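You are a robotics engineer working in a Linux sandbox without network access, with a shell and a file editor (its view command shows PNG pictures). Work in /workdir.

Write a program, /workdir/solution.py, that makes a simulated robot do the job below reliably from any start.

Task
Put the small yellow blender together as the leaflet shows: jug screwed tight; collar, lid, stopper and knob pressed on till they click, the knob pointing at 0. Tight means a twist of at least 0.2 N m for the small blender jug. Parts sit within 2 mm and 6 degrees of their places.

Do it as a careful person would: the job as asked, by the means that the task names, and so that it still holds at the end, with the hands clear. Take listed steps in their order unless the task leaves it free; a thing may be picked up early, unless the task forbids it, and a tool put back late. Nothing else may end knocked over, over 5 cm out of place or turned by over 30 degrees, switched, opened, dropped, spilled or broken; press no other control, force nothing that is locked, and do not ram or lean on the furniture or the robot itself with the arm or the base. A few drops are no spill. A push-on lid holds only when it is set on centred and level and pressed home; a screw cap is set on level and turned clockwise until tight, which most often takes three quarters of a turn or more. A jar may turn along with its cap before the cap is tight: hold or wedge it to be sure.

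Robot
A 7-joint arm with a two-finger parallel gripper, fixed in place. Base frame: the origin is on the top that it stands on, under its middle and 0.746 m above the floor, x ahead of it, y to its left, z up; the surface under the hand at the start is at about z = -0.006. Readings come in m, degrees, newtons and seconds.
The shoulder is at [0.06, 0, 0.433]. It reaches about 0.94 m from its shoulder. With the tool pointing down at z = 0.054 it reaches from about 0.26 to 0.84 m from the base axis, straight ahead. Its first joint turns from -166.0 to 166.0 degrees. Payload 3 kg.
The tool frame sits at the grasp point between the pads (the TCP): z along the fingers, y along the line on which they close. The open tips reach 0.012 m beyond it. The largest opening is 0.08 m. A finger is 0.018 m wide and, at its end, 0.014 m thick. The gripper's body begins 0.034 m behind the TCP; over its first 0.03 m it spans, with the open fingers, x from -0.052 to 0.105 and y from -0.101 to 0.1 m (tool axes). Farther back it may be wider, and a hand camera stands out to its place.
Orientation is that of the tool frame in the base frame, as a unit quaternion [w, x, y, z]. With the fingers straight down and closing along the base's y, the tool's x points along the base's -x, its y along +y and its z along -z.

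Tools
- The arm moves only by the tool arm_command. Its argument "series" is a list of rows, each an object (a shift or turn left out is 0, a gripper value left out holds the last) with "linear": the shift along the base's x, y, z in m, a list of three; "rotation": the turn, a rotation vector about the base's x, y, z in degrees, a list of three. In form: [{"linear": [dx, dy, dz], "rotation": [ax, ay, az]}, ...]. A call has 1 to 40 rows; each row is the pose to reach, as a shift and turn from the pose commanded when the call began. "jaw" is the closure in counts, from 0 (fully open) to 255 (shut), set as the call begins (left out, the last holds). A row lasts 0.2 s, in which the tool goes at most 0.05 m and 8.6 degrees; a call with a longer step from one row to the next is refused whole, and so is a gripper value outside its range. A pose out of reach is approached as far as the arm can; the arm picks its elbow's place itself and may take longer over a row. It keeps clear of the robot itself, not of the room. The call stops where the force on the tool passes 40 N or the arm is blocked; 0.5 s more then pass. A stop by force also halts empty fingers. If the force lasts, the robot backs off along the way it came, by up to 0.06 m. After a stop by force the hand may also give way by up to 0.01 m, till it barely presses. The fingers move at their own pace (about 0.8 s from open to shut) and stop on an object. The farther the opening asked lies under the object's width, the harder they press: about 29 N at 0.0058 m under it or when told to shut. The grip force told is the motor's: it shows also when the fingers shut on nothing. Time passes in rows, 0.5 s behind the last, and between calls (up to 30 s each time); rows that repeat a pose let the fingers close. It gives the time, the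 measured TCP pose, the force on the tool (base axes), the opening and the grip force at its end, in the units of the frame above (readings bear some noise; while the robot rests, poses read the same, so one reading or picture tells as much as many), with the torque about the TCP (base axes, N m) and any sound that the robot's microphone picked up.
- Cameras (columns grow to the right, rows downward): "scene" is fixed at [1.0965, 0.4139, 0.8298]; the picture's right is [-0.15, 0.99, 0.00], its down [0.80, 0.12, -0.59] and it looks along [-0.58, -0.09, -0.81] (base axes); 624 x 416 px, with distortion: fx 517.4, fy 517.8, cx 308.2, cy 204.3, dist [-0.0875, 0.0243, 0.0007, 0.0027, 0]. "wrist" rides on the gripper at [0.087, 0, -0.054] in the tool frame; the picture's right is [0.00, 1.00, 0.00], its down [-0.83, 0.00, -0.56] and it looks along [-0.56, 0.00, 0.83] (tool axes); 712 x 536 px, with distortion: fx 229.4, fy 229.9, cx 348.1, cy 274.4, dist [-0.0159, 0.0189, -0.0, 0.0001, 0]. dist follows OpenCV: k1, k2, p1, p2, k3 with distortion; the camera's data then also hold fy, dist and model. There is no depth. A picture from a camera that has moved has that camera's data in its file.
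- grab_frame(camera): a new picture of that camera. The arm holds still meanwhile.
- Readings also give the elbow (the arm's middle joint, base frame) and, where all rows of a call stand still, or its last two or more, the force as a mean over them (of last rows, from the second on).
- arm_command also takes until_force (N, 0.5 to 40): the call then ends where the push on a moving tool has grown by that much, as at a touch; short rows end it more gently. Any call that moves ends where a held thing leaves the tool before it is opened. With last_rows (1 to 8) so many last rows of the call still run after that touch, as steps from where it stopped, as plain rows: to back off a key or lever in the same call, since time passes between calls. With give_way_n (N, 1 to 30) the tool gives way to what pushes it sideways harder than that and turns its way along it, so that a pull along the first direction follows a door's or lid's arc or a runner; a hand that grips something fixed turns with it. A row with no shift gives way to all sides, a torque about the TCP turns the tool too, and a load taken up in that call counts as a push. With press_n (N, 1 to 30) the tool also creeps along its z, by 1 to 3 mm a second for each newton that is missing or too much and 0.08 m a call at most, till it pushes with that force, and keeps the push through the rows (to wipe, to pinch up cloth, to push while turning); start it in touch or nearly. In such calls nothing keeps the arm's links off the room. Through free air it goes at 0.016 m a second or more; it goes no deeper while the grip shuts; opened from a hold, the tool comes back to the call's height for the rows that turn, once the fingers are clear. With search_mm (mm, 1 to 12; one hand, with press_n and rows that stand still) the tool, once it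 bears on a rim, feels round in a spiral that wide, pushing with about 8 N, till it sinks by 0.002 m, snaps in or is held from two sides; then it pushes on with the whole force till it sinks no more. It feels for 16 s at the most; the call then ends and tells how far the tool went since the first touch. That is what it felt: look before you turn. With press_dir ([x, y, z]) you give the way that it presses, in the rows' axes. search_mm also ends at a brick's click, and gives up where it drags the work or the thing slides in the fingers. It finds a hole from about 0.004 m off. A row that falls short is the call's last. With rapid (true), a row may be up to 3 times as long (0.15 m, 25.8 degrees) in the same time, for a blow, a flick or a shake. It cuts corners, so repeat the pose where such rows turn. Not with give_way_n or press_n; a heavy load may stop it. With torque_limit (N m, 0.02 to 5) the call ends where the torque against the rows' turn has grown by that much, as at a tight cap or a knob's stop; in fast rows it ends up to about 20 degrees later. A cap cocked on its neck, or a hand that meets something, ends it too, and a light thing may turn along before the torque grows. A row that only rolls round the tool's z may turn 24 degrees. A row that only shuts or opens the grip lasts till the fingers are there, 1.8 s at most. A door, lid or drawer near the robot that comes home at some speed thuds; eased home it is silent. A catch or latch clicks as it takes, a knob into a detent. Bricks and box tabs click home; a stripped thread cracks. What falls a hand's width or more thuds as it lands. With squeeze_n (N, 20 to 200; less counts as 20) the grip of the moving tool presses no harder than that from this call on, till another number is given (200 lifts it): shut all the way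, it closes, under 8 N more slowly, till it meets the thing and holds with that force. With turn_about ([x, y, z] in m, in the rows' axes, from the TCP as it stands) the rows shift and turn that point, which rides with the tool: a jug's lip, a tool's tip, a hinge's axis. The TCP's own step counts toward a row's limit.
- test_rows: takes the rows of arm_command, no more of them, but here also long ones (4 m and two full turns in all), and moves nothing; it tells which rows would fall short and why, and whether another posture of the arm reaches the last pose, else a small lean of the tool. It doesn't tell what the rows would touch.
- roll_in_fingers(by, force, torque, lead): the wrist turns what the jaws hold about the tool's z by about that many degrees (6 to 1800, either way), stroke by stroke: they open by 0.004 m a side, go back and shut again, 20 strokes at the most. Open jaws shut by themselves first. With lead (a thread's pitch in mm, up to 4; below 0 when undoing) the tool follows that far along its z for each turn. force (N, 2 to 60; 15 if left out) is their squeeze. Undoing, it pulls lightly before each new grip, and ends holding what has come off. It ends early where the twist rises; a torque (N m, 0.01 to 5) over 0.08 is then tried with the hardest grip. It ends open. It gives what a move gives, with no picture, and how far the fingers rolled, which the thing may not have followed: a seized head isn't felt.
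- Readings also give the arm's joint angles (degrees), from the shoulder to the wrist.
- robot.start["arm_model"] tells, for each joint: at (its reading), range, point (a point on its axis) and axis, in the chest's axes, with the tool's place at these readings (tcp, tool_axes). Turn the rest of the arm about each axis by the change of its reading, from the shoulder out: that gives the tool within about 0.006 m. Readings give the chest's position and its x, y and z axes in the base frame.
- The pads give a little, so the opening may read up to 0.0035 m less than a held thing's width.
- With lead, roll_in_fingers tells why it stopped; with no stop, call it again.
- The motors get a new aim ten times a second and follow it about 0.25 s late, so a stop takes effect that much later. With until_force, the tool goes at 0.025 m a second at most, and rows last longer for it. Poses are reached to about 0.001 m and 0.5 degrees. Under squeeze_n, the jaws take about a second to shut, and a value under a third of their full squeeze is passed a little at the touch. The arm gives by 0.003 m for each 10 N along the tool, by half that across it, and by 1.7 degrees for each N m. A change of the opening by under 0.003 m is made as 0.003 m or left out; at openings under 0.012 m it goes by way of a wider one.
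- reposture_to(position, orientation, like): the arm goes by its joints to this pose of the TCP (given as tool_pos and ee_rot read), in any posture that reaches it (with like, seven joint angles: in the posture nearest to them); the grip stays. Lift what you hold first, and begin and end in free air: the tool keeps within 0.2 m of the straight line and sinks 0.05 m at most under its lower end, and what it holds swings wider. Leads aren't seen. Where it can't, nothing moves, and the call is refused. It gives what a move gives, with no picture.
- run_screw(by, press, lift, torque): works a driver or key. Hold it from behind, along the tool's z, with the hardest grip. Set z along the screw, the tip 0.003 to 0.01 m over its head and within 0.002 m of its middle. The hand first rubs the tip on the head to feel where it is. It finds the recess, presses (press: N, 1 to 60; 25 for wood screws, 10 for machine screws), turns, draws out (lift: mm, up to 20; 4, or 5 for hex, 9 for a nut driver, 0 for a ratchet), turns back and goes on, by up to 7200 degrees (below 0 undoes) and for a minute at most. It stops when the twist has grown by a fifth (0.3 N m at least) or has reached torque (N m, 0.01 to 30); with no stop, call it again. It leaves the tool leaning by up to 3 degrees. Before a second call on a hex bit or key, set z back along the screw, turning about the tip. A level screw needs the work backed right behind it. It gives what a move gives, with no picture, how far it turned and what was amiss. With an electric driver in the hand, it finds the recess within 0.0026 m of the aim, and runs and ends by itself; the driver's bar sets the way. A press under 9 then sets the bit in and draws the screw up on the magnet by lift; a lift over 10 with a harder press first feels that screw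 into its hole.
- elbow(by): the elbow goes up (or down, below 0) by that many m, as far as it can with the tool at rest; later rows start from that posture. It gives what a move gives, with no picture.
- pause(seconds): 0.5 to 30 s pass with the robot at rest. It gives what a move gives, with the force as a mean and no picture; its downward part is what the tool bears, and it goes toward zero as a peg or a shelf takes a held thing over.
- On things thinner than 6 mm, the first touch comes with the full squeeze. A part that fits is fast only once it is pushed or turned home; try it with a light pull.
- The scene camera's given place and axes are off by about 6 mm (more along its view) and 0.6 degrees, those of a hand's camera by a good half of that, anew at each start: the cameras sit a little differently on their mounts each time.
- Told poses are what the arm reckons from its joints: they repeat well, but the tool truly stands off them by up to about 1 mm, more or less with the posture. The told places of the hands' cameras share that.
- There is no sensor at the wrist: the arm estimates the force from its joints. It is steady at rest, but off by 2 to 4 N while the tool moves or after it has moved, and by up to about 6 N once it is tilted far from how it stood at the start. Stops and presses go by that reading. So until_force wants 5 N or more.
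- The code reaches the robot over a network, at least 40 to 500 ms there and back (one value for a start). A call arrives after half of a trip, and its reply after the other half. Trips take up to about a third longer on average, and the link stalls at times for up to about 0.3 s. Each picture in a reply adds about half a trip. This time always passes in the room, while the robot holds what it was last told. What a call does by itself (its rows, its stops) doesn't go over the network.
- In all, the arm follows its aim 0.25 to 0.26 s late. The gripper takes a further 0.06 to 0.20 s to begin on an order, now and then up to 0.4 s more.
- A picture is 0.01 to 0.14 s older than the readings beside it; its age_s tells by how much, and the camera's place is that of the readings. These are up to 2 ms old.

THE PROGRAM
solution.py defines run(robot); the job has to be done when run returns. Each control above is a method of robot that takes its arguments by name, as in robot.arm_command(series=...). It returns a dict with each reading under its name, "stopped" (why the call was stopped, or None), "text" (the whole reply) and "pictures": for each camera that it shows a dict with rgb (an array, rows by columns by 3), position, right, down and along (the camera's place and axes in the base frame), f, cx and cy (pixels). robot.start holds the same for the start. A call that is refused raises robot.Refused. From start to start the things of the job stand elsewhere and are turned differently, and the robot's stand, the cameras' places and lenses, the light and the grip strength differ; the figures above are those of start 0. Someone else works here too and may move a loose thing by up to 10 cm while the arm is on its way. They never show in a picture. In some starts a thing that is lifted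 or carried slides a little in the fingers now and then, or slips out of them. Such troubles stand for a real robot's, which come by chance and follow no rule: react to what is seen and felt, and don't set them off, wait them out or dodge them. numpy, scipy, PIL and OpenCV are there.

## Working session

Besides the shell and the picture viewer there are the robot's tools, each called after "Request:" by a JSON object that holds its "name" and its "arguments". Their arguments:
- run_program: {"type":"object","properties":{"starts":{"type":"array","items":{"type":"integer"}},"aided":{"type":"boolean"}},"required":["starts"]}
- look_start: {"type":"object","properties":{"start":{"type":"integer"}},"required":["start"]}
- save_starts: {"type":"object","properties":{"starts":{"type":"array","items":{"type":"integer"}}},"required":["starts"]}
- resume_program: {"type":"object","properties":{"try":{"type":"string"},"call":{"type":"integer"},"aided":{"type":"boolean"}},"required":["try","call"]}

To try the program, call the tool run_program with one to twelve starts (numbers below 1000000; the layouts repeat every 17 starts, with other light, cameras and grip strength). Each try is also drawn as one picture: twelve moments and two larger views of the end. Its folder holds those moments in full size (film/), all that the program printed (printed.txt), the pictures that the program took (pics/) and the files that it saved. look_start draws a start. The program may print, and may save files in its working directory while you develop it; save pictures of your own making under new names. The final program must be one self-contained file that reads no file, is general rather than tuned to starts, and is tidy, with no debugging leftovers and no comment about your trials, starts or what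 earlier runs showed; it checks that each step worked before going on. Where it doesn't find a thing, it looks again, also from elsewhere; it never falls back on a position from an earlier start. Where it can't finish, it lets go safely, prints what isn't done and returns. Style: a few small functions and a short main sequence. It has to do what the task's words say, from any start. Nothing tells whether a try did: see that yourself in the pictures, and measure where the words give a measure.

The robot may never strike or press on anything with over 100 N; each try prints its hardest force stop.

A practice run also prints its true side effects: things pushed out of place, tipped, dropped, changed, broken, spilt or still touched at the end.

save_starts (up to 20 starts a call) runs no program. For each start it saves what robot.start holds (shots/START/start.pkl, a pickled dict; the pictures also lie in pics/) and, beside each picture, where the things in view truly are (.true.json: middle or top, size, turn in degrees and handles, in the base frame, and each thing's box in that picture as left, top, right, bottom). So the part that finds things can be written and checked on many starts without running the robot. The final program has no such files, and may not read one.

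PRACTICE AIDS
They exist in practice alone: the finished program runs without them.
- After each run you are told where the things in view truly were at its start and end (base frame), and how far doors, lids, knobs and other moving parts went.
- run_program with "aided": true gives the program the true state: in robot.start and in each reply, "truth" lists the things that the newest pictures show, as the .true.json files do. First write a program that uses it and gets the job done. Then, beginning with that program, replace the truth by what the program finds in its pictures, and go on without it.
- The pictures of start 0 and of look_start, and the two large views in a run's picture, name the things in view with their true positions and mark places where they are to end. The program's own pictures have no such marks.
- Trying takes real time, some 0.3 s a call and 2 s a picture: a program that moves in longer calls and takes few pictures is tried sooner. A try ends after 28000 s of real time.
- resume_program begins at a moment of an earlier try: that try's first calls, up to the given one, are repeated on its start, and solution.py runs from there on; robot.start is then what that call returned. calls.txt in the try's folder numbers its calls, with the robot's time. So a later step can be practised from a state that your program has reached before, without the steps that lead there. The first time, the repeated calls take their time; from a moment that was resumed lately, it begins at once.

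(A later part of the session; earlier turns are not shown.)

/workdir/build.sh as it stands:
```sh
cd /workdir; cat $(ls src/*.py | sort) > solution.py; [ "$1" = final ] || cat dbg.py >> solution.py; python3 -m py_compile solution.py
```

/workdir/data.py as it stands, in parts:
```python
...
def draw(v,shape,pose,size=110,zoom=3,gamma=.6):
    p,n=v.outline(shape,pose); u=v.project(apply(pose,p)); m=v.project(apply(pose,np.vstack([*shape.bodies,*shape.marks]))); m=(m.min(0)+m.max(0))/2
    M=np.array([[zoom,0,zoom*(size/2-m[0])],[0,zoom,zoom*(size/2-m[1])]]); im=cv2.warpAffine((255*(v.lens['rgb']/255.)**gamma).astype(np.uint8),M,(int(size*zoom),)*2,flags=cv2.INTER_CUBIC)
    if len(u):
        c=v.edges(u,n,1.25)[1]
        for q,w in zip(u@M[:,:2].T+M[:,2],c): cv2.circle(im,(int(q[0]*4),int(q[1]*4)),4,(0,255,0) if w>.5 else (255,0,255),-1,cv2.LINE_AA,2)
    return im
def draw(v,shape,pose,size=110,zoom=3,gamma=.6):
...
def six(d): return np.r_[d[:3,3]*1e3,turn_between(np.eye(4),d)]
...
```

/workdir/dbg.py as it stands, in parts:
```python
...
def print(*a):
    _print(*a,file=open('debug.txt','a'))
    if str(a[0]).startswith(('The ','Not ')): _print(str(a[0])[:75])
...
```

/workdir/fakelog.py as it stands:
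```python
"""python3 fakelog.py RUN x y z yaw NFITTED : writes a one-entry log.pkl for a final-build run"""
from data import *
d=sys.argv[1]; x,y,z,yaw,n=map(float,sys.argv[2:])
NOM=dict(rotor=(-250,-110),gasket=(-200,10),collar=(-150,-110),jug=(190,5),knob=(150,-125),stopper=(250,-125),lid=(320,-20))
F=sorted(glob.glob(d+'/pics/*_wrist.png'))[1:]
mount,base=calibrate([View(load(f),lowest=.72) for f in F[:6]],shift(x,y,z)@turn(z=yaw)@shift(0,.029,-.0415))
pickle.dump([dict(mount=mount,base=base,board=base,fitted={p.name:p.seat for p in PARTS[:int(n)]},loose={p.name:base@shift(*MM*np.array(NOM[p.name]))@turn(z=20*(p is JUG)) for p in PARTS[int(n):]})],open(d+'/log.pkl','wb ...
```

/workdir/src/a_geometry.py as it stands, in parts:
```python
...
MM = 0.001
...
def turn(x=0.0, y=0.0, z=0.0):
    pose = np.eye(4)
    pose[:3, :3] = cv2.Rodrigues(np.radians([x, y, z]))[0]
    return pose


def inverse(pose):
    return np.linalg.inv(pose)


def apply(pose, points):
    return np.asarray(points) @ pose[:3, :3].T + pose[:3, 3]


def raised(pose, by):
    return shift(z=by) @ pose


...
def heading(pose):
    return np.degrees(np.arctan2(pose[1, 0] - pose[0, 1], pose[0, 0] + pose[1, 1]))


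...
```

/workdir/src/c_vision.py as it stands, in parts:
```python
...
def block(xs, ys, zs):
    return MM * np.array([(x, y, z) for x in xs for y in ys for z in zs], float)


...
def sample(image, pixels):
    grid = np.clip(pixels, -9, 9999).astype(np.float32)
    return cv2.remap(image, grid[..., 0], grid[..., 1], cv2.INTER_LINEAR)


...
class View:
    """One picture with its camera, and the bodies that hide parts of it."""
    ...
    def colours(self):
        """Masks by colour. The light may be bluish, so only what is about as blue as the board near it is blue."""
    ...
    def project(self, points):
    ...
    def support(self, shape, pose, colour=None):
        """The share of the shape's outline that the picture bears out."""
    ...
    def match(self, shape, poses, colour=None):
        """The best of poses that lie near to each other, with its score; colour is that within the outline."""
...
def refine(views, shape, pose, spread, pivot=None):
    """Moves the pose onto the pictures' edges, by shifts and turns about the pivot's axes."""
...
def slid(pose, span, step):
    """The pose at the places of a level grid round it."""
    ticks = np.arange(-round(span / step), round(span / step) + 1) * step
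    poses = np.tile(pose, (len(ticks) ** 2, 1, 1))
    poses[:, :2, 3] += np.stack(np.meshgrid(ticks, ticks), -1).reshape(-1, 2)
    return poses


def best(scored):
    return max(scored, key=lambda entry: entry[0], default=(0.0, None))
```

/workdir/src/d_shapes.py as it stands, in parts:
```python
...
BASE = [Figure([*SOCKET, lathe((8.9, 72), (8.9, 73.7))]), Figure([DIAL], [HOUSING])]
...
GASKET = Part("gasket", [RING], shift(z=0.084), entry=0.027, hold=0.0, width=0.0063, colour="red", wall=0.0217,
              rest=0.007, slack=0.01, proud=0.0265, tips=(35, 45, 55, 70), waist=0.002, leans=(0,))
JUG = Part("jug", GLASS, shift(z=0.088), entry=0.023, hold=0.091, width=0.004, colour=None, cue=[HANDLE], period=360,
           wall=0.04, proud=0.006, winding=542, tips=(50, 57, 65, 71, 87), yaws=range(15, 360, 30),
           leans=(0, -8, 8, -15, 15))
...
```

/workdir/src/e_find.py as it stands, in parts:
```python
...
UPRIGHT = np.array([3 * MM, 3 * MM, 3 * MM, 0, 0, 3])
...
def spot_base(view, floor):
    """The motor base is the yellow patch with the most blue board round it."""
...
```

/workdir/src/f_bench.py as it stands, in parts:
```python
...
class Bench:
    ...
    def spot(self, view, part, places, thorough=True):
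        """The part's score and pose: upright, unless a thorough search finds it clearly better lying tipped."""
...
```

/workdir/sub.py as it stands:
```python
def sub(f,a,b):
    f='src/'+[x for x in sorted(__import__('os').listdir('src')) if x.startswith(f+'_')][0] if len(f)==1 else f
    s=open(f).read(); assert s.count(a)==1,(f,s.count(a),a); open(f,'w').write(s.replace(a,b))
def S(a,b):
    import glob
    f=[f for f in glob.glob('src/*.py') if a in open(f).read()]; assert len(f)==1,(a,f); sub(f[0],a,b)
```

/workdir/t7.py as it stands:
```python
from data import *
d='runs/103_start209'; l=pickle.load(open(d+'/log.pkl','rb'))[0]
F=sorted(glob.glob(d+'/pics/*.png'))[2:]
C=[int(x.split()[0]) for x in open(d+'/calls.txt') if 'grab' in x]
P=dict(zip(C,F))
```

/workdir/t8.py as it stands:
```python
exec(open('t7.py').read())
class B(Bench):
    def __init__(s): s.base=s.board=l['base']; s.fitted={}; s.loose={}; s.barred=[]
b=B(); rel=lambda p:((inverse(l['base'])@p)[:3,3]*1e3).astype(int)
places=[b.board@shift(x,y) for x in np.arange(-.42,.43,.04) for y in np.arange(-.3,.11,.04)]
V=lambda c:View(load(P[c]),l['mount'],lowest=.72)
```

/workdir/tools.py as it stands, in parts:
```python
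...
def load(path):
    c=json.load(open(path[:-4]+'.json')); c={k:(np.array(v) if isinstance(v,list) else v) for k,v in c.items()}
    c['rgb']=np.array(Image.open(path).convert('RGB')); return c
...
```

View /workdir/m.png

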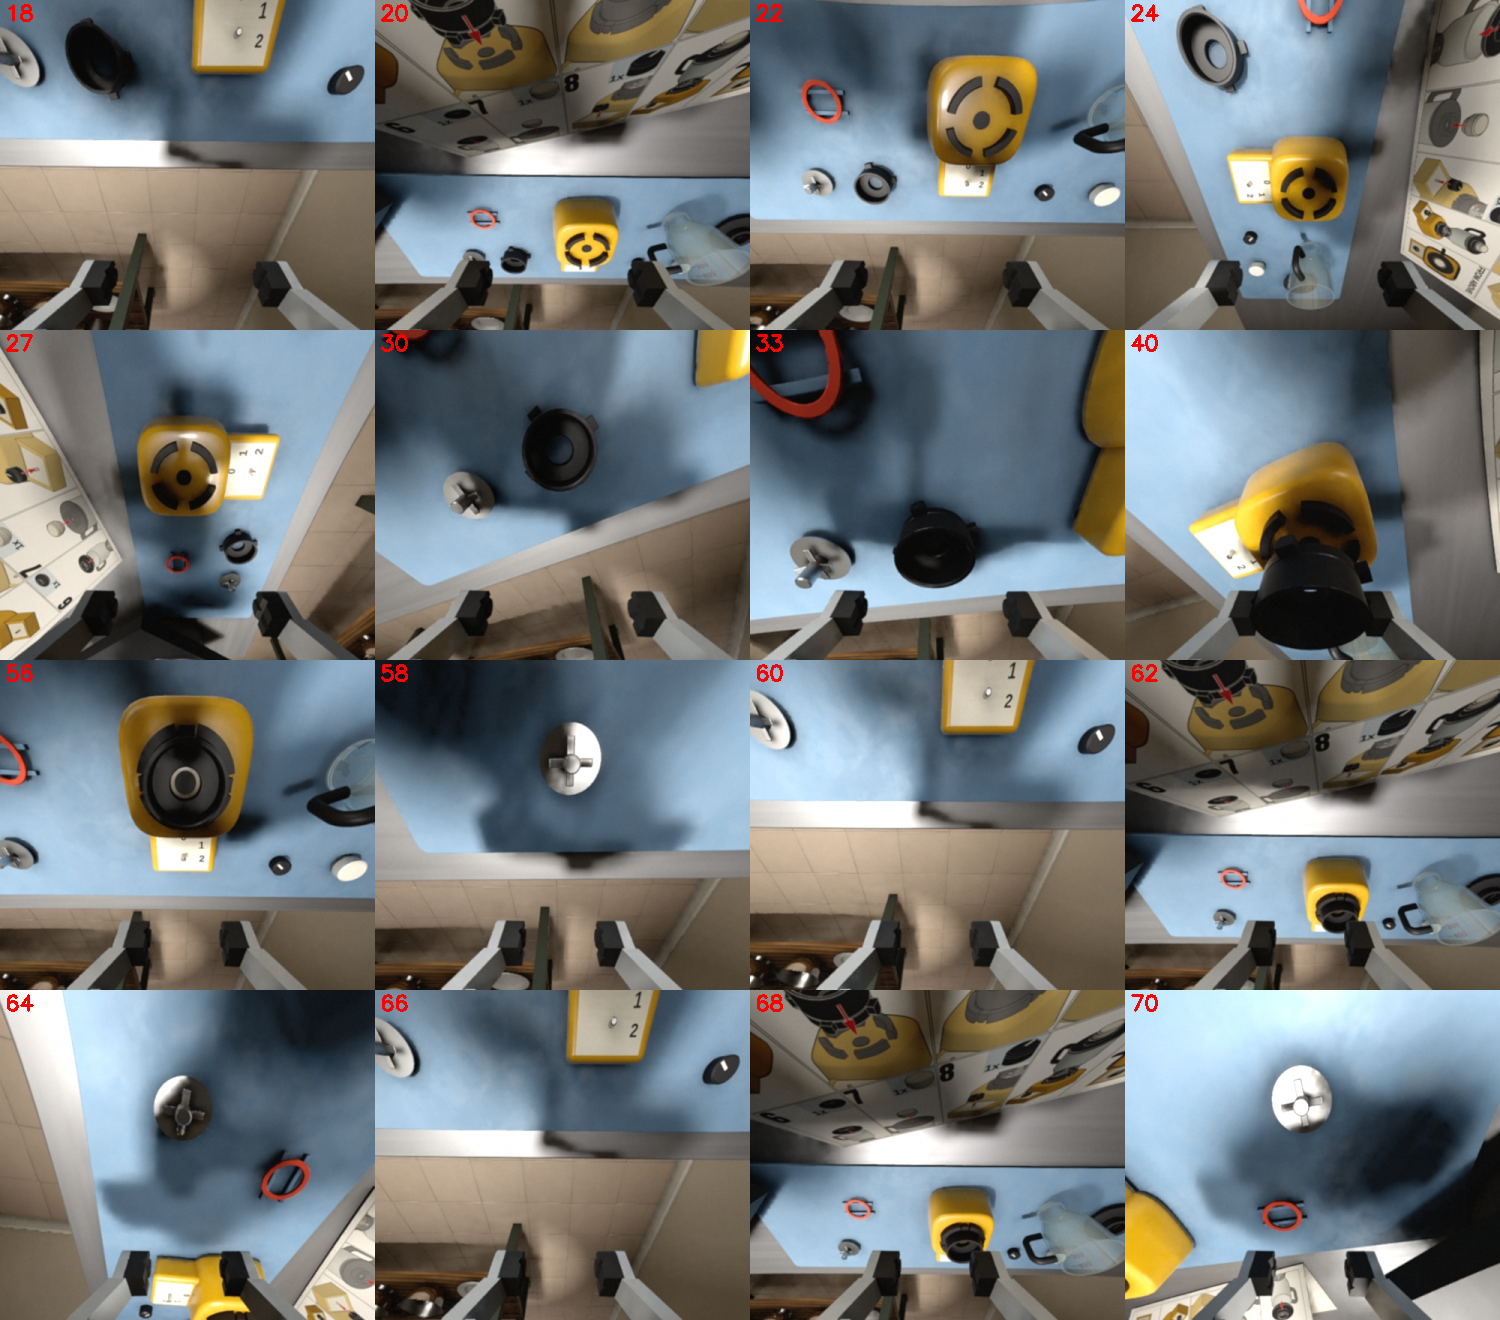

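```bash
cd /workdir && cat > t9.py <<'EOF'
from data import *
for d in ['runs/103_start209','runs/101_start206','runs/101_start201','runs/089_start179','runs/081_start1021','runs/081_start1029','runs/081_start1044','runs/081_start1059','runs/081_start1073']:
    L=pickle.load(open(d+'/log.pkl','rb')); l=L[min(7,len(L)-1)]
    F=sorted(glob.glob(d+'/pics/*_wrist.png'))[1:]
    vs=[View(load(f),lowest=.72) for f in F[:6]]
    R=[spot_base(vs[0],f) for f in np.arange(-0.018, 0.031, 0.008)]
    s,b=best(R)
    if '209' in d:
        for s_,b_ in R: print(round(s_,2),six(inverse(l['base'])@b_))
    print(d[-5:],round(s,2),six(inverse(l['base'])@b)[[0,1,2,5]].round(), np.array([np.mean([v.match(BASE,slid(b@turn(z=y),0.012,MM))[0] for v in vs]) for y in (0,90,180,270)]),
      np.array([np.mean([sample(v.colours['yellow'],v.project(apply(b@turn(z=y),np.vstack([block((-37.5,37.5),range(-110,-65,4),[41]),block(range(-35,36,4),[-115],[41])])))[None]).mean() for v in vs]) for y in (0,90,180,270)]))
    if '209' in d: cv2.imwrite('m.png',np.hstack([draw(vs[0],BASE,p,260,1.6) for p in (b,l['base'])])[...,::-1])
EOF
python t9.py
```

```text
0.3 [  2.36  -9.78 -24.55   0.     0.    -1.11]
0.33 [  1.51   5.   -16.55   0.     0.    -1.11]
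0.42 [ -1.24   4.75  -8.55  -0.    -0.   -91.11]
0.63 [ -3.03   3.63  -0.55  -0.    -0.   -91.11]
0.66 [ -2.53   2.46   7.45  -0.    -0.   -91.11]
0.53 [-2.48  1.75 15.45  0.    0.   -1.11]
0.35 [-2.23  4.99 23.45  0.    0.   -1.11]
rt209 0.66 [ -3.   2.   7. -91.] [0.5  0.59 0.46 0.47] [0.   0.24 0.02 0.  ]
rt206 0.67 [-6. -0.  2. -1.] [0.58 0.52 0.5  0.51] [0.05 0.02 0.01 0.  ]
rt201 0.77 [-1.  1. -3. -0.] [0.65 0.53 0.51 0.53] [0.5  0.   0.01 0.01]
rt179 0.72 [ 1.  1.  6. -1.] [0.61 0.55 0.52 0.53] [0.63 0.   0.02 0.02]
t1021 0.79 [-1. -2.  4. -1.] [0.68 0.56 0.53 0.56] [0.37 0.   0.03 0.  ]
t1029 0.7 [-3.  2.  5. -2.] [0.62 0.55 0.53 0.56] [0.27 0.   0.02 0.  ]
t1044 0.79 [-2. -4. -2.  1.] [0.68 0.57 0.53 0.56] [0.41 0.   0.04 0.  ]
t1059 0.69 [ 5.  3. -5. -1.] [0.66 0.56 0.52 0.54] [0.39 0.   0.01 0.04]
t1073 0.69 [-3. -2.  5. -1.] [0.57 0.46 0.45 0.47] [0.21 0.   0.02 0.  ]
```

View /workdir/m.png

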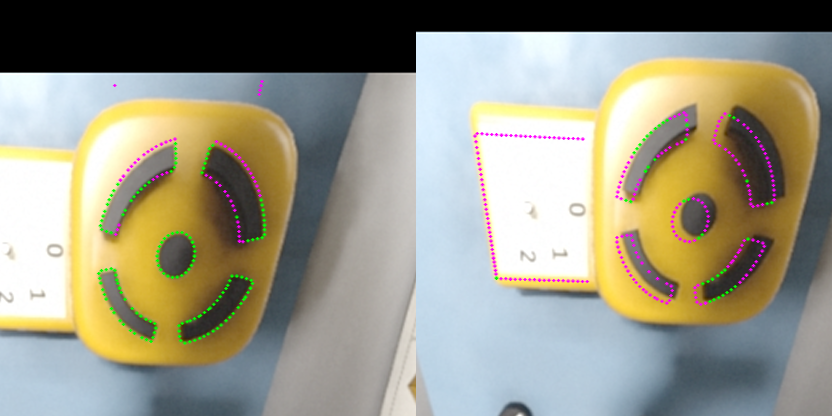

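```bash
cd /workdir && cat > t9.py <<'EOF'
from data import *
for d in ['runs/103_start209','runs/101_start206','runs/101_start201','runs/089_start179']+glob.glob('runs/081_start10??'):
    L=pickle.load(open(d+'/log.pkl','rb')); l=L[min(7,len(L)-1)]
    F=sorted(glob.glob(d+'/pics/*_wrist.png'))[1:]
    vs=[View(load(f),lowest=.72) for f in F[:6]]
    s,b=best([spot_base(vs[0],f) for f in np.arange(-0.018, 0.031, 0.008)])
    print(d[-5:], np.array([np.mean([v.match(BASE[1:],slid(b@turn(z=y),0.012,MM))[0] for v in vs]) for y in (0,90,180,270)]), np.array([View(load(f),l['mount'],lowest=.72).support(BASE[1:],l['base']) for f in F[:6]]))
EOF
python t9.py; awk '/^def settle_gasket/,/^def point_and_press/' src/g_steps.py; head -c 600 runs/103_start216/calls.txt | head -3; ls runs/103_start216
```

```text
rt209 [0.07 0.58 0.06 0.08] [0.7  0.   0.69 0.95 0.93 0.82]
rt206 [0.47 0.08 0.15 0.09] [0.65 0.98 0.64 0.   0.3  0.92]
rt201 [0.63 0.1  0.17 0.1 ] [0.89 0.98 0.97 0.   0.97 0.98]
rt179 [0.63 0.11 0.17 0.06] [0.97 0.99 0.99 0.   0.99 0.99]
t1055 [0.61 0.08 0.28 0.12] [0.96 0.99 0.96 0.   0.99 0.98]
t1059 [0.63 0.1  0.1  0.06] [0.93 0.97 0.95 0.   0.99 0.98]
t1030 [0.63 0.08 0.13 0.1 ] [0.94 0.99 0.77 0.   0.99 0.99]
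t1026 [0.64 0.09 0.22 0.07] [0.96 0.99 0.97 0.   0.99 0.99]
t1021 [0.64 0.11 0.19 0.09] [0.94 0.99 0.97 0.   0.99 0.98]
t1073 [0.59 0.07 0.17 0.09] [0.95 0.99 0.99 0.   0.99 0.98]
t1029 [0.61 0.07 0.14 0.11] [0.95 0.99 0.95 0.   0.99 0.99]
t1044 [0.63 0.09 0.14 0.07] [0.92 0.99 0.79 0.   0.97 0.99]
def settle_gasket(bench):
    """A gasket that has caught in the collar is pushed down, with a finger on either side of the spindle."""
    arm = bench.arm
    for yaw in (0, 90, 45, 135) * 2:
        score, pose = spot(look_at_seat(bench, GASKET, yaw), GASKET, [bench.base @ GASKET.seat])
        if score > 0.58 and apart(pose, bench.base @ GASKET.seat) < 0.0025:
            return
        tool = bench.base @ GASKET.seat @ shift(z=0.006 + FINGERTIP) @ hand(yaw)
        arm.jaws(0.017)
        bench.fly(raised(tool, 0.03))
        arm.feel(tool, 0.001, 14)
        arm.move(raised(tool, 0.03))


def jug_on_base(bench):
    """Looks down on the jug in the collar and returns its pose."""
    seat = bench.base @ bench.fitted[JUG]
    side = heading(bench.board) + 150
    view = bench.look_down_on(raised(seat, JUG.height), JUG.radius, side + wrap(heading(seat) + 90 - side, 180))
    bench.track_base(view)
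    score, jug = spot(view, JUG, [raised(bench.base @ JUG.seat, lift) for lift in (0, 0.003, 0.006)])
    if score < SEEN:
        bench.lost(JUG, seat)
        raise Retry("it does not stand in the collar")
    jug = shift(*refine([view], JUG.shape, jug, UPRIGHT)[:3, 3]) @ turn(z=heading(jug))
    bench.centre_on(jug)
    bench.fitted[JUG] = inverse(bench.base) @ jug
    return jug


def spread_in_jug(bench, jug):
    """Spreads the fingers in the jug's mouth, with the wrist wound up, and bears down to keep the collar on."""
    arm = bench.arm
    tool = shift(*apply(jug, [0, 0, JUG.height])) @ hand(bearing(jug) + ROLL_RANGE[1] - 3)
    arm.jaws(0.036)
    bench.fly(raised(tool, 0.03))
    if arm.feel(tool):
        raise Retry("the fingers met its rim")
    arm.jaws(0.058, rows=5)
    arm.move(shift(*7 * GIVE * plumb(tool)) @ tool, step=0.001)


def turn_jug(bench):
    """One clockwise stroke, in small steps near the thread's end. Tells whether the twist has leapt up there.

    While the jug runs stiffly the hand bears down more and more, so that the motor base does not turn along.
    """
    arm, end, twists = bench.arm, max(JUG.winding + 12, bench.wound + 16), [0.0]
    while bench.wound < end and (roll := wrist_roll(arm.pose)) > ROLL_RANGE[0] + 8:
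        angle = np.clip(JUG.winding - 20 - bench.wound, 2, roll - ROLL_RANGE[0] - 5)
        tool = raised(arm.aim, -LEAD * angle / 360) @ turn(z=angle)
        if angle > 2:
            arm.travel([tool], 0.01, torque_limit=STIFF)
        else:
            arm.travel([shift(*1.5 * GIVE * plumb(tool)) @ tool if twists[-1] > STIFF else tool], 0.01)
        bench.wound += roll - wrist_roll(arm.pose)
        twists.append(arm.reading["torque"][2])
        if twists[-1] > max(TIGHT, np.median(twists[-7:]) + 0.25):
            return True
    return False


def screw_tight(bench):
    """Screws the jug down until the twist is high enough or the motor base turns along."""
    arm = bench.arm
    jug = jug_on_base(bench)
    for _ in range(6):
        base = bench.base
        spread_in_jug(bench, jug)
        tight = turn_jug(bench)
        arm.jaws(0.036)
        arm.move(raised(arm.aim, 0.03), step=0.01)
        bench.fitted[JUG] = JUG.seat @ turn(z=JUG.winding - bench.wound)
        jug = jug_on_base(bench)
        if tight or wrap(heading(base) - heading(bench.base)) > 3:
            return
    raise GiveUp("the jug does not get tight")


def point_and_press(bench):
1 1.2 s arm_command
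2 1.3 s grab_frame
3 5.4 s arm_command
calls.txt
film
film.png
pics
printed.txt
solution.py
```

```bash
cd /workdir && cat > ed.py <<'EOF'
from sub import S
S('''def calibrate(views, base):''','''def by_dial(views, base):
    """The socket is alike at each quarter turn, so the dial tells which way the motor base faces."""
    return max((base @ turn(z=yaw) for yaw in range(0, 360, 90)),
               key=lambda pose: sum(view.match(BASE[1:], slid(pose, 0.012, MM))[0] for view in views))


def calibrate(views, base):''')
S("calibrate(views, self.base)","calibrate(views, by_dial(views, self.base))")
EOF
python ed.py; python fakelog.py runs/103_start216 0.42 0.381 0.043 50 3; sed -i "s#runs/103_start209#runs/103_start216#" t7.py; cat > t9.py <<'EOF'
exec(open('t8.py').read())
for c in C[9:]:
    if 'wrist' in P[c]: v=V(c); print(c,rel(v.frame),end='; ')
EOF
python t9.py; awk '/^def pick_up/,/^def press_on_top/' src/g_steps.py
```

```text
22 [-180 -112  185]; 25 [-240 -119  132]; 32 [-90  10 193]; 48 [-28   0 237]; 50 [-271 -109  193]; 53 [-339 -103  139]; 60 [-90   0 223]; 67 [-25   0 246]; 69 [-220   12  160]; 72 [-292   -5  113]; 81 [-156    8  165]; 83 [-171    7  164]; 86 [-243   -8  106]; 94 [-90 -22 209]; 101 [-24   0 224]; 107 [  0 -24 224]; 113 [-16 -18 223]; 119 [ 17 -16 225]; 125 [-23  -1 224]; 131 [  0 -25 223]; 137 [-16 -17 225]; 143 [ 18 -15 224]; 149 [-24   0 224]; 151 [129   0 272]; 154 [ 97  41 217]; 161 [ 78 -62 299]; 168 [  3 -60 359]; 180 [ 51 -32 360]; 208 [-12 -58 359]; 221 [-17 -58 359]; 223 [-61   0 338]; 226 [353  -9 181]; 229 [ 261 -107  120]; 234 [165 -17 181]; 237 [156 -10 128]; 244 [-90   4 315]; 261 [-35   0 357]; 263 [ 193 -152  178]; 266 [ 161 -167  113]; 273 [-87 -46 315]; 278 [-78 -60 316]; 283 [-66 -72 316]; 293 [ 193 -150  179]; 296 [ 161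 -164  113]; 303 [-97 -21 316]; 318 [-23   0 372]; 320 [  -6 -212  154]; 322 [ 159 -132  267]; 325 [ 227 -203   84]; 332 [  -4 -197  118]; 339 [  -6 -212  154]; 348 [  -9 -212  154]; 361 [  -5 -212  153]; 363 [  -5 -212  153]; def pick_up(bench, part):
    arm = bench.arm
    from_above, grip, seat = choose_grip(bench, part)
    arm.jaws(part.width + part.slack)
    bench.fly(raised(bench.loose[part] @ grip, part.approach))
    close = bench.look()
    pose = refine([from_above, close], part.shape, bench.loose[part], STANDING)
    if close.support(part.shape[:1], pose) < 0.2:
        raise Retry("it has been moved")
    bench.loose[part] = pose
    arm.move(raised(pose @ grip, part.approach - 0.01))
    reach_down(bench, pose @ grip)
    take_hold(arm, part)
    grip = inverse(pose) @ arm.pose
    if not holds(arm, part):
        arm.jaws(part.width + part.slack)
        del bench.loose[part]
        raise Retry("the fingers did not get it")
    if not part.rest and apart(pose, bench.under(pose)) < 0.005:
        bench.cleared += [bench.under(shift(*beyond * (pose - bench.base)[:3, 3]) @ pose) for beyond in (0, 0.2)]
    return grip, seat


def reach_down(bench, tool):
    arm = bench.arm
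    if arm.feel(raised(tool, 0.003)) or arm.feel(tool, 0.001):
        if apart(arm.pose, tool) > 0.002:
            bench.barred.append(tool)
            raise Retry("the hand met something")
        arm.move(raised(arm.aim, 0.0005))


def take_hold(arm, part):
    """Shuts the jaws; on the soft lid only as far as it takes."""
    for width in (0.033, 0.0295) if part is LID else [0]:
        arm.jaws(width)
        if arm.reading["grip_force"] > 3.5:
            return


def holds(arm, part):
    return arm.gripping and part.width - (0.016 if part is LID else 0.008) < arm.opening < part.width + 0.004


def grip_as_seen(bench, part, grip):
    """The grip as the hand camera shows it, for a part may have slid or turned between the fingers."""
    view, arm = bench.look(), bench.arm
    if not holds(arm, part):
        raise Retry("it slipped out of the fingers")
    return inverse(pose_in_hand(view, part, arm.pose, grip, arm.held_width)) @ arm.pose


def lower(arm, part, tool, search):
    """Lowers the held part until it rests, and tells how far short of its seat that is."""
    landing = raised(tool, part.proud)
    touched = (arm.feel(raised(tool, part.entry + 0.004), 0.005, 8) or arm.feel(raised(landing, 0.003), 0.0012, 5)
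               or arm.feel(raised(landing, -0.005), 0.0006, 5))
    if search and arm.pose[2, 3] > landing[2, 3] + 0.002:
        arm.press(8, search_mm=3)
    return arm.pose[2, 3] - landing[2, 3] if touched else np.inf


def set_on(bench, part, grip, seat):
    """Carries the part over its seat and sets it in. Feeling round on the jug would lever the collar off."""
    arm, goal = bench.arm, bench.base @ seat
    for attempt, allowed in enumerate((1.2, 1.6, 2, 2) if part is LID else (2, 2, 2)):
        bench.fly(raised(goal @ grip, part.entry + 0.025), part, grip)
        search = part is KNOB or attempt > 0 and part in (COLLAR, ROTOR)
        if lower(arm, part, goal @ grip_as_seen(bench, part, grip), search) < allowed * MM:
            return
        if part in (LID, STOPPER):
            goal = goal @ turn(z=10)
    raise Retry("it did not go into its seat")


def let_go(arm, part):
    arm.jaws(max(arm.opening, part.width) + (0.006 if part in (ROTOR, GASKET) else 0.014))
    arm.move(raised(arm.aim, part.approach), step=0.01)


def put_back(bench, part, grip):
    arm, tool = bench.arm, bench.loose[part] @ grip
    try:
        bench.fly(raised(tool, 0.03), part, grip)
    finally:
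        if arm.gripping:
            arm.feel(at_height(arm.aim, tool[2, 3] - 0.003), 0.003)
            let_go(arm, part)


@contextmanager
def carrying(bench, part, grip):
    """Lifts the part. If the steps within fail, it is put back, or is looked for where the hand lost it."""
    arm = bench.arm
    try:
        arm.move(raised(arm.aim, 0.02), step=0.007)
        yield
    except Retry:
        if arm.gripping:
            put_back(bench, part, grip)
        else:
            bench.lost(part, arm.pose @ inverse(grip))
        raise


def bring(bench, part):
    grip, seat = pick_up(bench, part)
    with carrying(bench, part, grip):
        set_on(bench, part, grip, seat)
    bench.fitted[part], bench.wound = seat, 0.0
    del bench.loose[part]
    let_go(bench.arm, part)


def press_on_top(bench, part):
```

```bash
cd /workdir && cat > t9.py <<'EOF'
exec(open('t8.py').read())
ims=[]
for c in (101,125,149):
    v=V(c); s,p=spot(v,GASKET,[l['base']@GASKET.seat]); print(c,round(s,2),rel(p),round(v.support(GASKET.shape,p),2)); ims.append(draw(v,GASKET.shape,p,130,300/130))
for c in (168,180,208,221,223):
    v=V(c); s,p=spot(v,JUG,[raised(l['base']@JUG.seat,k) for k in (0,.003,.006)]); q=refine([v],JUG.shape,p,UPRIGHT); print(c,round(s,2),rel(q),round(heading(inverse(l['base'])@p)))
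    if c in (168,208): ims.append(draw(v,JUG.shape+JUG.cue,p,260,300/260))
cv2.imwrite('m.png',np.hstack(ims)[...,::-1])
print(JUG.winding,[x for x in open(d+'/calls.txt').read().split('\n')[168:222:6]])
EOF
python t9.py; grep -n 'TIGHT\|STIFF' src/*.py | head -3
```

```text
101 0.41 [-2 -1 84] 0.45
125 0.47 [ 0  0 84] 0.49
149 0.49 [ 0  0 84] 0.49
168 0.93 [ 0  0 94] 180
180 0.84 [ 0  0 91] -126
208 0.87 [ 0  0 88] -12
221 0.86 [ 0  0 88] -18
223 0.87 [ 0  0 88] -18
542 ['169 398.1 s arm_command', '175 423.6 s arm_command', '181 437.3 s arm_command', '187 461.0 s arm_command', '193 467.4 s arm_command', '199 473.7 s arm_command', '205 480.3 s arm_command', '211 495.5 s arm_command', '217 507.6 s arm_command']
src/g_steps.py:53:STIFF = 0.5    # N m as read
src/g_steps.py:54:TIGHT = 0.7    # N m as read, which leaves room for the reading's error
src/g_steps.py:458:            arm.travel([tool], 0.01, torque_limit=STIFF)
```

View /workdir/m.png

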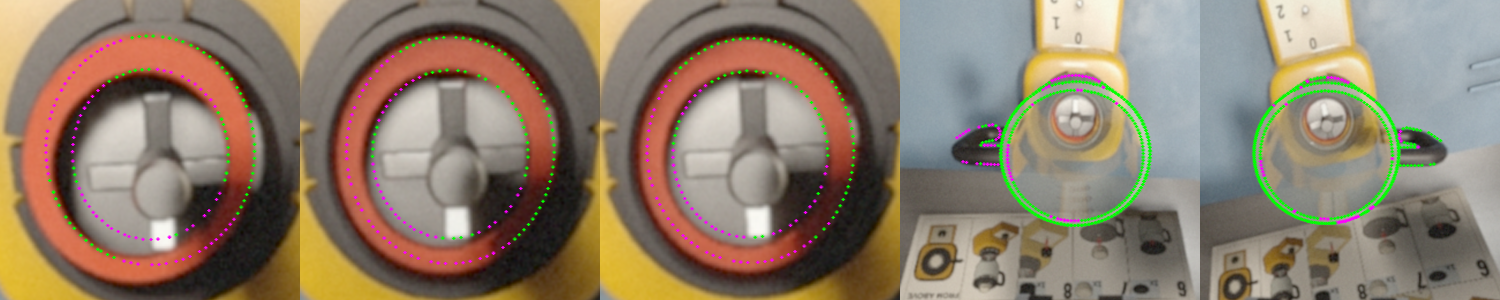

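```bash
cd /workdir && bash build.sh final && awk 'length>120' solution.py | wc -l && cp solution.py final_v7.py && python -c "import solution" && grep -c by_dial solution.py
```

```text
0
2
```

Request:
{"name": "run_program", "arguments": {"starts": [209,217,218,219,220,221,222,223,224,225,226,227]}}

```text
start 209: the program ran to its end; ended at 601 s after 252 calls; force stops 0; side effects: none; picture: runs/104_start209/film.png
truly, at the start (base frame, m): yellow motor base middle [0.436, 0.35, 0.048], turned 46.0 degrees; steel rotor middle [0.32, 0.114, 0.026], turned 46.0 degrees; rubber gasket middle [0.269, 0.234, 0.015], turned 46.0 degrees; screw collar middle [0.39, 0.186, 0.022], turned 58.0 degrees; small blender jug middle [0.535, 0.492, 0.064], turned 66.0 degrees; small jug lid middle [0.652, 0.587, 0.02], turned 46.0 degrees; white stopper middle [0.678, 0.463, 0.018], turned 46.0 degrees; speed knob middle [0.609, 0.392, 0.015], turned 96.0 degrees; blue drying board middle [0.451, 0.336, 0.006], turned 46.0 degrees
truly, at the end (base frame, m): yellow motor base middle [0.435, 0.349, 0.048], turned 45.0 degrees; steel rotor middle [0.414, 0.37, 0.099], turned 44.0 degrees; rubber gasket middle [0.414, 0.369, 0.092], turned 44.0 degrees; screw collar middle [0.414, 0.37, 0.094], turned 43.0 degrees; small blender jug middle [0.4, 0.355, 0.152], turned 45.0 degrees; small jug lid middle [0.414, 0.37, 0.215], turned 46.0 degrees; white stopper middle [0.414, 0.37, 0.23], turned 57.0 degrees; speed knob middle [0.477, 0.306, 0.056], turned 44.0 degrees; blue drying board middle [0.451, 0.336, 0.006], turned 46.0 degrees

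start 217: the program ran to its end; ended at 556 s after 267 calls; force stops 0; side effects: none; picture: runs/104_start217/film.png
truly, at the start (base frame, m): yellow motor base middle [0.362, 0.429, 0.042], turned 59.0 degrees; steel rotor middle [0.303, 0.173, 0.019], turned 59.0 degrees; rubber gasket middle [0.226, 0.278, 0.009], turned 59.0 degrees; screw collar middle [0.355, 0.259, 0.015], turned 71.0 degrees; small blender jug middle [0.427, 0.59, 0.058], turned 79.0 degrees; small jug lid middle [0.519, 0.708, 0.013], turned 59.0 degrees; white stopper middle [0.573, 0.594, 0.012], turned 59.0 degrees; speed knob middle [0.522, 0.509, 0.009], turned 109.0 degrees
truly, at the end (base frame, m): yellow motor base middle [0.362, 0.429, 0.042], turned 58.0 degrees; steel rotor middle [0.337, 0.444, 0.092], turned 54.0 degrees; rubber gasket middle [0.338, 0.443, 0.086], turned 54.0 degrees; screw collar middle [0.337, 0.444, 0.087], turned 56.0 degrees; small blender jug middle [0.326, 0.426, 0.145], turned 58.0 degrees; small jug lid middle [0.337, 0.444, 0.208], turned 56.0 degrees; white stopper middle [0.337, 0.444, 0.224], turned 59.0 degrees; speed knob middle [0.413, 0.397, 0.049], turned 57.0 degrees; blue drying board middle [0.38, 0.419, 0.0], turned 59.0 degrees
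The collar: stopped in row 5: the held thing left the tool; the commanded pose is now the measured one

start 218: the program ran to its end; ended at 711 s after 313 calls; force stops 0; side effects: none; picture: runs/104_start218/film.png
truly, at the start (base frame, m): yellow motor base middle [0.534, 0.23, 0.051], turned 33.0 degrees; steel rotor middle [0.369, 0.026, 0.029], turned 33.0 degrees; rubber gasket middle [0.346, 0.153, 0.018], turned 33.0 degrees; screw collar middle [0.453, 0.08, 0.025], turned 45.0 degrees; small blender jug middle [0.663, 0.346, 0.067], turned 53.0 degrees; small jug lid middle [0.798, 0.412, 0.023], turned 33.0 degrees; white stopper middle [0.796, 0.286, 0.021], turned 33.0 degrees; speed knob middle [0.713, 0.231, 0.018], turned 83.0 degrees; blue drying board middle [0.546, 0.212, 0.009], turned 33.0 degrees
truly, at the end (base frame, m): yellow motor base middle [0.533, 0.23, 0.051], turned 32.0 degrees; steel rotor middle [0.517, 0.255, 0.102], turned 31.0 degrees; rubber gasket middle [0.518, 0.255, 0.096], turned -55.0 degrees; screw collar middle [0.518, 0.255, 0.097], turned 29.0 degrees; small blender jug middle [0.498, 0.249, 0.155], turned 17.0 degrees; small jug lid middle [0.518, 0.255, 0.218], turned 38.0 degrees; white stopper middle [0.518, 0.255, 0.233], turned 35.0 degrees; speed knob middle [0.564, 0.179, 0.059], turned 31.0 degrees; blue drying board middle [0.546, 0.212, 0.009], turned 33.0 degrees

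start 219: the program ran to its end; ended at 627 s after 256 calls; force stops 0; side effects: none; picture: runs/104_start219/film.png
truly, at the start (base frame, m): yellow motor base middle [0.48, 0.294, 0.047], turned 41.0 degrees; steel rotor middle [0.344, 0.069, 0.024], turned 41.0 degrees; rubber gasket middle [0.304, 0.193, 0.014], turned 41.0 degrees; screw collar middle [0.42, 0.135, 0.02], turned 53.0 degrees; small blender jug middle [0.591, 0.427, 0.063], turned 61.0 degrees; small jug lid middle [0.716, 0.511, 0.018], turned 41.0 degrees; white stopper middle [0.732, 0.386, 0.017], turned 41.0 degrees; speed knob middle [0.656, 0.32, 0.014], turned 91.0 degrees; small blender leaflet middle [0.249, 0.485, 0.128], turned 39.0 degrees
truly, at the end (base frame, m): yellow motor base middle [0.48, 0.294, 0.047], turned 40.0 degrees; steel rotor middle [0.461, 0.317, 0.097], turned 34.0 degrees; rubber gasket middle [0.462, 0.316, 0.091], turned 42.0 degrees; screw collar middle [0.461, 0.316, 0.092], turned 38.0 degrees; small blender jug middle [0.445, 0.303, 0.151], turned 41.0 degrees; small jug lid middle [0.461, 0.316, 0.213], turned 40.0 degrees; white stopper middle [0.461, 0.316, 0.229], turned 35.0 degrees; speed knob middle [0.518, 0.248, 0.054], turned 39.0 degrees; blue drying board middle [0.494, 0.279, 0.005], turned 41.0 degrees

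start 220: the program ran to its end; ended at 522 s after 246 calls; force stops 0; side effects: none; picture: runs/104_start220/film.png
truly, at the start (base frame, m): yellow motor base middle [0.488, 0.316, 0.042], turned 41.0 degrees; steel rotor middle [0.354, 0.09, 0.019], turned 41.0 degrees; rubber gasket middle [0.312, 0.214, 0.009], turned 41.0 degrees; screw collar middle [0.429, 0.157, 0.015], turned 53.0 degrees; small blender jug middle [0.598, 0.449, 0.058], turned 61.0 degrees; small jug lid middle [0.722, 0.535, 0.013], turned 41.0 degrees; white stopper middle [0.739, 0.41, 0.012], turned 41.0 degrees; speed knob middle [0.664, 0.343, 0.009], turned 91.0 degrees; blue drying board middle [0.502, 0.301, 0.0], turned 41.0 degrees
truly, at the end (base frame, m): yellow motor base middle [0.487, 0.316, 0.042], turned 40.0 degrees; steel rotor middle [0.468, 0.338, 0.092], turned 32.0 degrees; rubber gasket middle [0.469, 0.337, 0.086], turned 34.0 degrees; screw collar middle [0.468, 0.338, 0.087], turned 38.0 degrees; small blender jug middle [0.452, 0.325, 0.146], turned 40.0 degrees; small jug lid middle [0.468, 0.338, 0.208], turned 40.0 degrees; white stopper middle [0.468, 0.338, 0.224], turned 36.0 degrees; speed knob middle [0.525, 0.27, 0.049], turned 41.0 degrees; blue drying board middle [0.502, 0.301, 0.0], turned 41.0 degrees

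start 221: the program ran to its end; ended at 523 s after 249 calls; force stops 0; side effects: none; picture: runs/104_start221/film.png
truly, at the start (base frame, m): yellow motor base middle [0.469, 0.314, 0.048], turned 44.0 degrees; steel rotor middle [0.346, 0.081, 0.025], turned 44.0 degrees; rubber gasket middle [0.298, 0.202, 0.015], turned 44.0 degrees; screw collar middle [0.418, 0.151, 0.021], turned 56.0 degrees; small blender jug middle [0.572, 0.452, 0.064], turned 64.0 degrees; small jug lid middle [0.692, 0.544, 0.019], turned 44.0 degrees; white stopper middle [0.715, 0.42, 0.018], turned 44.0 degrees; speed knob middle [0.643, 0.35, 0.015], turned 94.0 degrees; small blender leaflet middle [0.351, 0.554, 0.129], turned 47.0 degrees; blue drying board middle [0.483, 0.299, 0.006], turned 44.0 degrees
truly, at the end (base frame, m): yellow motor base middle [0.467, 0.313, 0.048], turned 43.0 degrees; steel rotor middle [0.448, 0.334, 0.098], turned 39.0 degrees; rubber gasket middle [0.448, 0.334, 0.092], turned 40.0 degrees; screw collar middle [0.448, 0.334, 0.093], turned 40.0 degrees; small blender jug middle [0.432, 0.32, 0.152], turned 43.0 degrees; small jug lid middle [0.448, 0.334, 0.214], turned 43.0 degrees; white stopper middle [0.448, 0.334, 0.23], turned 39.0 degrees; speed knob middle [0.508, 0.269, 0.055], turned 44.0 degrees; blue drying board middle [0.483, 0.299, 0.006], turned 44.0 degrees; small blender leaflet middle [0.351, 0.554, 0.129], turned 47.0 degrees

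start 222: the program ran to its end; ended at 518 s after 246 calls; force stops 0; side effects: none; picture: runs/104_start222/film.png
truly, at the start (base frame, m): yellow motor base middle [0.457, 0.33, 0.048], turned 46.0 degrees; steel rotor middle [0.34, 0.095, 0.026], turned 46.0 degrees; rubber gasket middle [0.289, 0.215, 0.015], turned 46.0 degrees; screw collar middle [0.41, 0.166, 0.022], turned 58.0 degrees; small blender jug middle [0.557, 0.471, 0.064], turned 66.0 degrees; small jug lid middle [0.674, 0.565, 0.02], turned 46.0 degrees; white stopper middle [0.7, 0.442, 0.018], turned 46.0 degrees; speed knob middle [0.63, 0.37, 0.015], turned 96.0 degrees; blue drying board middle [0.472, 0.316, 0.006], turned 46.0 degrees
truly, at the end (base frame, m): yellow motor base middle [0.456, 0.33, 0.048], turned 44.0 degrees; steel rotor middle [0.435, 0.351, 0.099], turned 43.0 degrees; rubber gasket middle [0.436, 0.35, 0.093], turned 43.0 degrees; screw collar middle [0.435, 0.351, 0.094], turned 42.0 degrees; small blender jug middle [0.421, 0.336, 0.152], turned 45.0 degrees; small jug lid middle [0.435, 0.351, 0.215], turned 45.0 degrees; white stopper middle [0.435, 0.351, 0.231], turned 49.0 degrees; speed knob middle [0.498, 0.287, 0.056], turned 47.0 degrees; blue drying board middle [0.472, 0.316, 0.006], turned 46.0 degrees; small blender leaflet middle [0.227, 0.507, 0.129], turned 47.0 degrees

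start 223: the program ran to its end; ended at 509 s after 245 calls; force stops 0; side effects: none; picture: runs/104_start223/film.png
truly, at the start (base frame, m): yellow motor base middle [0.545, 0.206, 0.044], turned 31.0 degrees; steel rotor middle [0.373, 0.008, 0.022], turned 31.0 degrees; rubber gasket middle [0.354, 0.136, 0.011], turned 31.0 degrees; screw collar middle [0.458, 0.059, 0.018], turned 43.0 degrees; small blender jug middle [0.678, 0.317, 0.06], turned 51.0 degrees; small jug lid middle [0.815, 0.378, 0.016], turned 31.0 degrees; white stopper middle [0.809, 0.252, 0.014], turned 31.0 degrees; speed knob middle [0.723, 0.201, 0.011], turned 81.0 degrees; small blender leaflet middle [0.455, 0.517, 0.125], turned 44.0 degrees
truly, at the end (base frame, m): yellow motor base middle [0.543, 0.206, 0.044], turned 29.0 degrees; steel rotor middle [0.529, 0.231, 0.095], turned 27.0 degrees; rubber gasket middle [0.53, 0.231, 0.088], turned 26.0 degrees; screw collar middle [0.529, 0.232, 0.09], turned 27.0 degrees; small blender jug middle [0.511, 0.222, 0.148], turned 28.0 degrees; small jug lid middle [0.529, 0.232, 0.211], turned 30.0 degrees; white stopper middle [0.529, 0.232, 0.226], turned 29.0 degrees; speed knob middle [0.573, 0.154, 0.052], turned 29.0 degrees; blue drying board middle [0.556, 0.188, 0.002], turned 31.0 degrees

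start 224: the program ran to its end; ended at 735 s after 321 calls; force stops 0; side effects: none; picture: runs/104_start224/film.png
truly, at the start (base frame, m): yellow motor base middle [0.478, 0.31, 0.043], turned 40.0 degrees; steel rotor middle [0.339, 0.087, 0.021], turned 40.0 degrees; rubber gasket middle [0.3, 0.211, 0.01], turned 40.0 degrees; screw collar middle [0.415, 0.151, 0.017], turned 52.0 degrees; small blender jug middle [0.591, 0.441, 0.059], turned 60.0 degrees; small jug lid middle [0.717, 0.523, 0.015], turned 40.0 degrees; white stopper middle [0.731, 0.398, 0.013], turned 40.0 degrees; speed knob middle [0.654, 0.333, 0.01], turned 90.0 degrees; small blender leaflet middle [0.264, 0.499, 0.124], turned 35.0 degrees
truly, at the end (base frame, m): yellow motor base middle [0.476, 0.308, 0.043], turned 38.0 degrees; steel rotor middle [0.459, 0.331, 0.094], turned 27.0 degrees; rubber gasket middle [0.459, 0.331, 0.087], turned 56.0 degrees; screw collar middle [0.458, 0.331, 0.089], turned 39.0 degrees; small blender jug middle [0.442, 0.318, 0.147], turned 39.0 degrees; small jug lid middle [0.458, 0.331, 0.21], turned 68.0 degrees; white stopper middle [0.458, 0.331, 0.225], turned 43.0 degrees; speed knob middle [0.513, 0.261, 0.051], turned 40.0 degrees; blue drying board middle [0.491, 0.294, 0.001], turned 40.0 degrees; small blender leaflet middle [0.264, 0.499, 0.124], turned 35.0 degrees
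The rotor: stopped in row 8: the held thing left the tool; the commanded pose is now the measured one
The gasket: stopped in row 13: the held thing left the tool; the commanded pose is now the measured one

start 225: the program ran to its end; ended at 661 s after 274 calls; force stops 0; side effects: none; picture: runs/104_start225/film.png
truly, at the start (base frame, m): yellow motor base middle [0.46, 0.324, 0.043], turned 42.0 degrees; steel rotor middle [0.33, 0.095, 0.021], turned 42.0 degrees; rubber gasket middle [0.286, 0.218, 0.01], turned 42.0 degrees; screw collar middle [0.404, 0.163, 0.017], turned 54.0 degrees; small blender jug middle [0.567, 0.459, 0.059], turned 62.0 degrees; small jug lid middle [0.69, 0.547, 0.015], turned 42.0 degrees; white stopper middle [0.709, 0.422, 0.013], turned 42.0 degrees; speed knob middle [0.635, 0.354, 0.01], turned 92.0 degrees; blue drying board middle [0.474, 0.308, 0.001], turned 42.0 degrees; small blender leaflet middle [0.178, 0.491, 0.124], turned 25.0 degrees
truly, at the end (base frame, m): yellow motor base middle [0.459, 0.323, 0.043], turned 41.0 degrees; steel rotor middle [0.44, 0.345, 0.094], turned 37.0 degrees; rubber gasket middle [0.441, 0.345, 0.087], turned 40.0 degrees; screw collar middle [0.44, 0.345, 0.089], turned 39.0 degrees; small blender jug middle [0.424, 0.332, 0.147], turned 41.0 degrees; small jug lid middle [0.44, 0.345, 0.21], turned 65.0 degrees; white stopper middle [0.44, 0.345, 0.225], turned 38.0 degrees; speed knob middle [0.498, 0.278, 0.051], turned 41.0 degrees; blue drying board middle [0.474, 0.308, 0.001], turned 42.0 degrees
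The collar: stopped in row 6: the held thing left the tool; the commanded pose is now the measured one
The lid: it has been moved

start 226: the program ran to its end; ended at 542 s after 263 calls; force stops 0; side effects: none; picture: runs/104_start226/film.png
truly, at the start (base frame, m): yellow motor base middle [0.436, 0.35, 0.049], turned 46.0 degrees; steel rotor middle [0.32, 0.114, 0.026], turned 46.0 degrees; rubber gasket middle [0.269, 0.234, 0.016], turned 46.0 degrees; screw collar middle [0.39, 0.186, 0.022], turned 58.0 degrees; small blender jug middle [0.535, 0.492, 0.065], turned 66.0 degrees; small jug lid middle [0.651, 0.587, 0.02], turned 46.0 degrees; white stopper middle [0.678, 0.464, 0.019], turned 46.0 degrees; speed knob middle [0.609, 0.392, 0.016], turned 96.0 degrees; small blender leaflet middle [0.207, 0.547, 0.13], turned 59.0 degrees; blue drying board middle [0.451, 0.336, 0.007], turned 46.0 degrees
truly, at the end (base frame, m): yellow motor base middle [0.435, 0.35, 0.049], turned 45.0 degrees; steel rotor middle [0.415, 0.37, 0.099], turned 47.0 degrees; rubber gasket middle [0.416, 0.369, 0.093], turned 47.0 degrees; screw collar middle [0.415, 0.37, 0.094], turned 46.0 degrees; small blender jug middle [0.401, 0.355, 0.153], turned 47.0 degrees; small jug lid middle [0.415, 0.369, 0.215], turned 72.0 degrees; white stopper middle [0.415, 0.369, 0.231], turned 54.0 degrees; speed knob middle [0.478, 0.307, 0.056], turned 45.0 degrees; blue drying board middle [0.451, 0.336, 0.007], turned 46.0 degrees

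start 227: the program ran to its end; ended at 648 s after 257 calls; force stops 0; side effects: none; picture: runs/104_start227/film.png
truly, at the start (base frame, m): yellow motor base middle [0.53, 0.189, 0.047], turned 30.0 degrees; steel rotor middle [0.354, -0.007, 0.025], turned 30.0 degrees; rubber gasket middle [0.337, 0.122, 0.015], turned 30.0 degrees; screw collar middle [0.441, 0.044, 0.021], turned 42.0 degrees; small blender jug middle [0.664, 0.298, 0.063], turned 50.0 degrees; small jug lid middle [0.802, 0.358, 0.019], turned 30.0 degrees; white stopper middle [0.794, 0.232, 0.017], turned 30.0 degrees; speed knob middle [0.708, 0.181, 0.014], turned 80.0 degrees; blue drying board middle [0.54, 0.171, 0.005], turned 30.0 degrees; small blender leaflet middle [0.395, 0.418, 0.128], turned 26.0 degrees
truly, at the end (base frame, m): yellow motor base middle [0.529, 0.189, 0.047], turned 30.0 degrees; steel rotor middle [0.514, 0.215, 0.098], turned 26.0 degrees; rubber gasket middle [0.515, 0.214, 0.092], turned 28.0 degrees; screw collar middle [0.515, 0.214, 0.093], turned 28.0 degrees; small blender jug middle [0.497, 0.204, 0.151], turned 29.0 degrees; small jug lid middle [0.515, 0.214, 0.214], turned 32.0 degrees; white stopper middle [0.515, 0.214, 0.23], turned 24.0 degrees; speed knob middle [0.559, 0.137, 0.055], turned 29.0 degrees; blue drying board middle [0.54, 0.171, 0.005], turned 30.0 degrees; small blender leaflet middle [0.395, 0.418, 0.128], turned 26.0 degrees
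```

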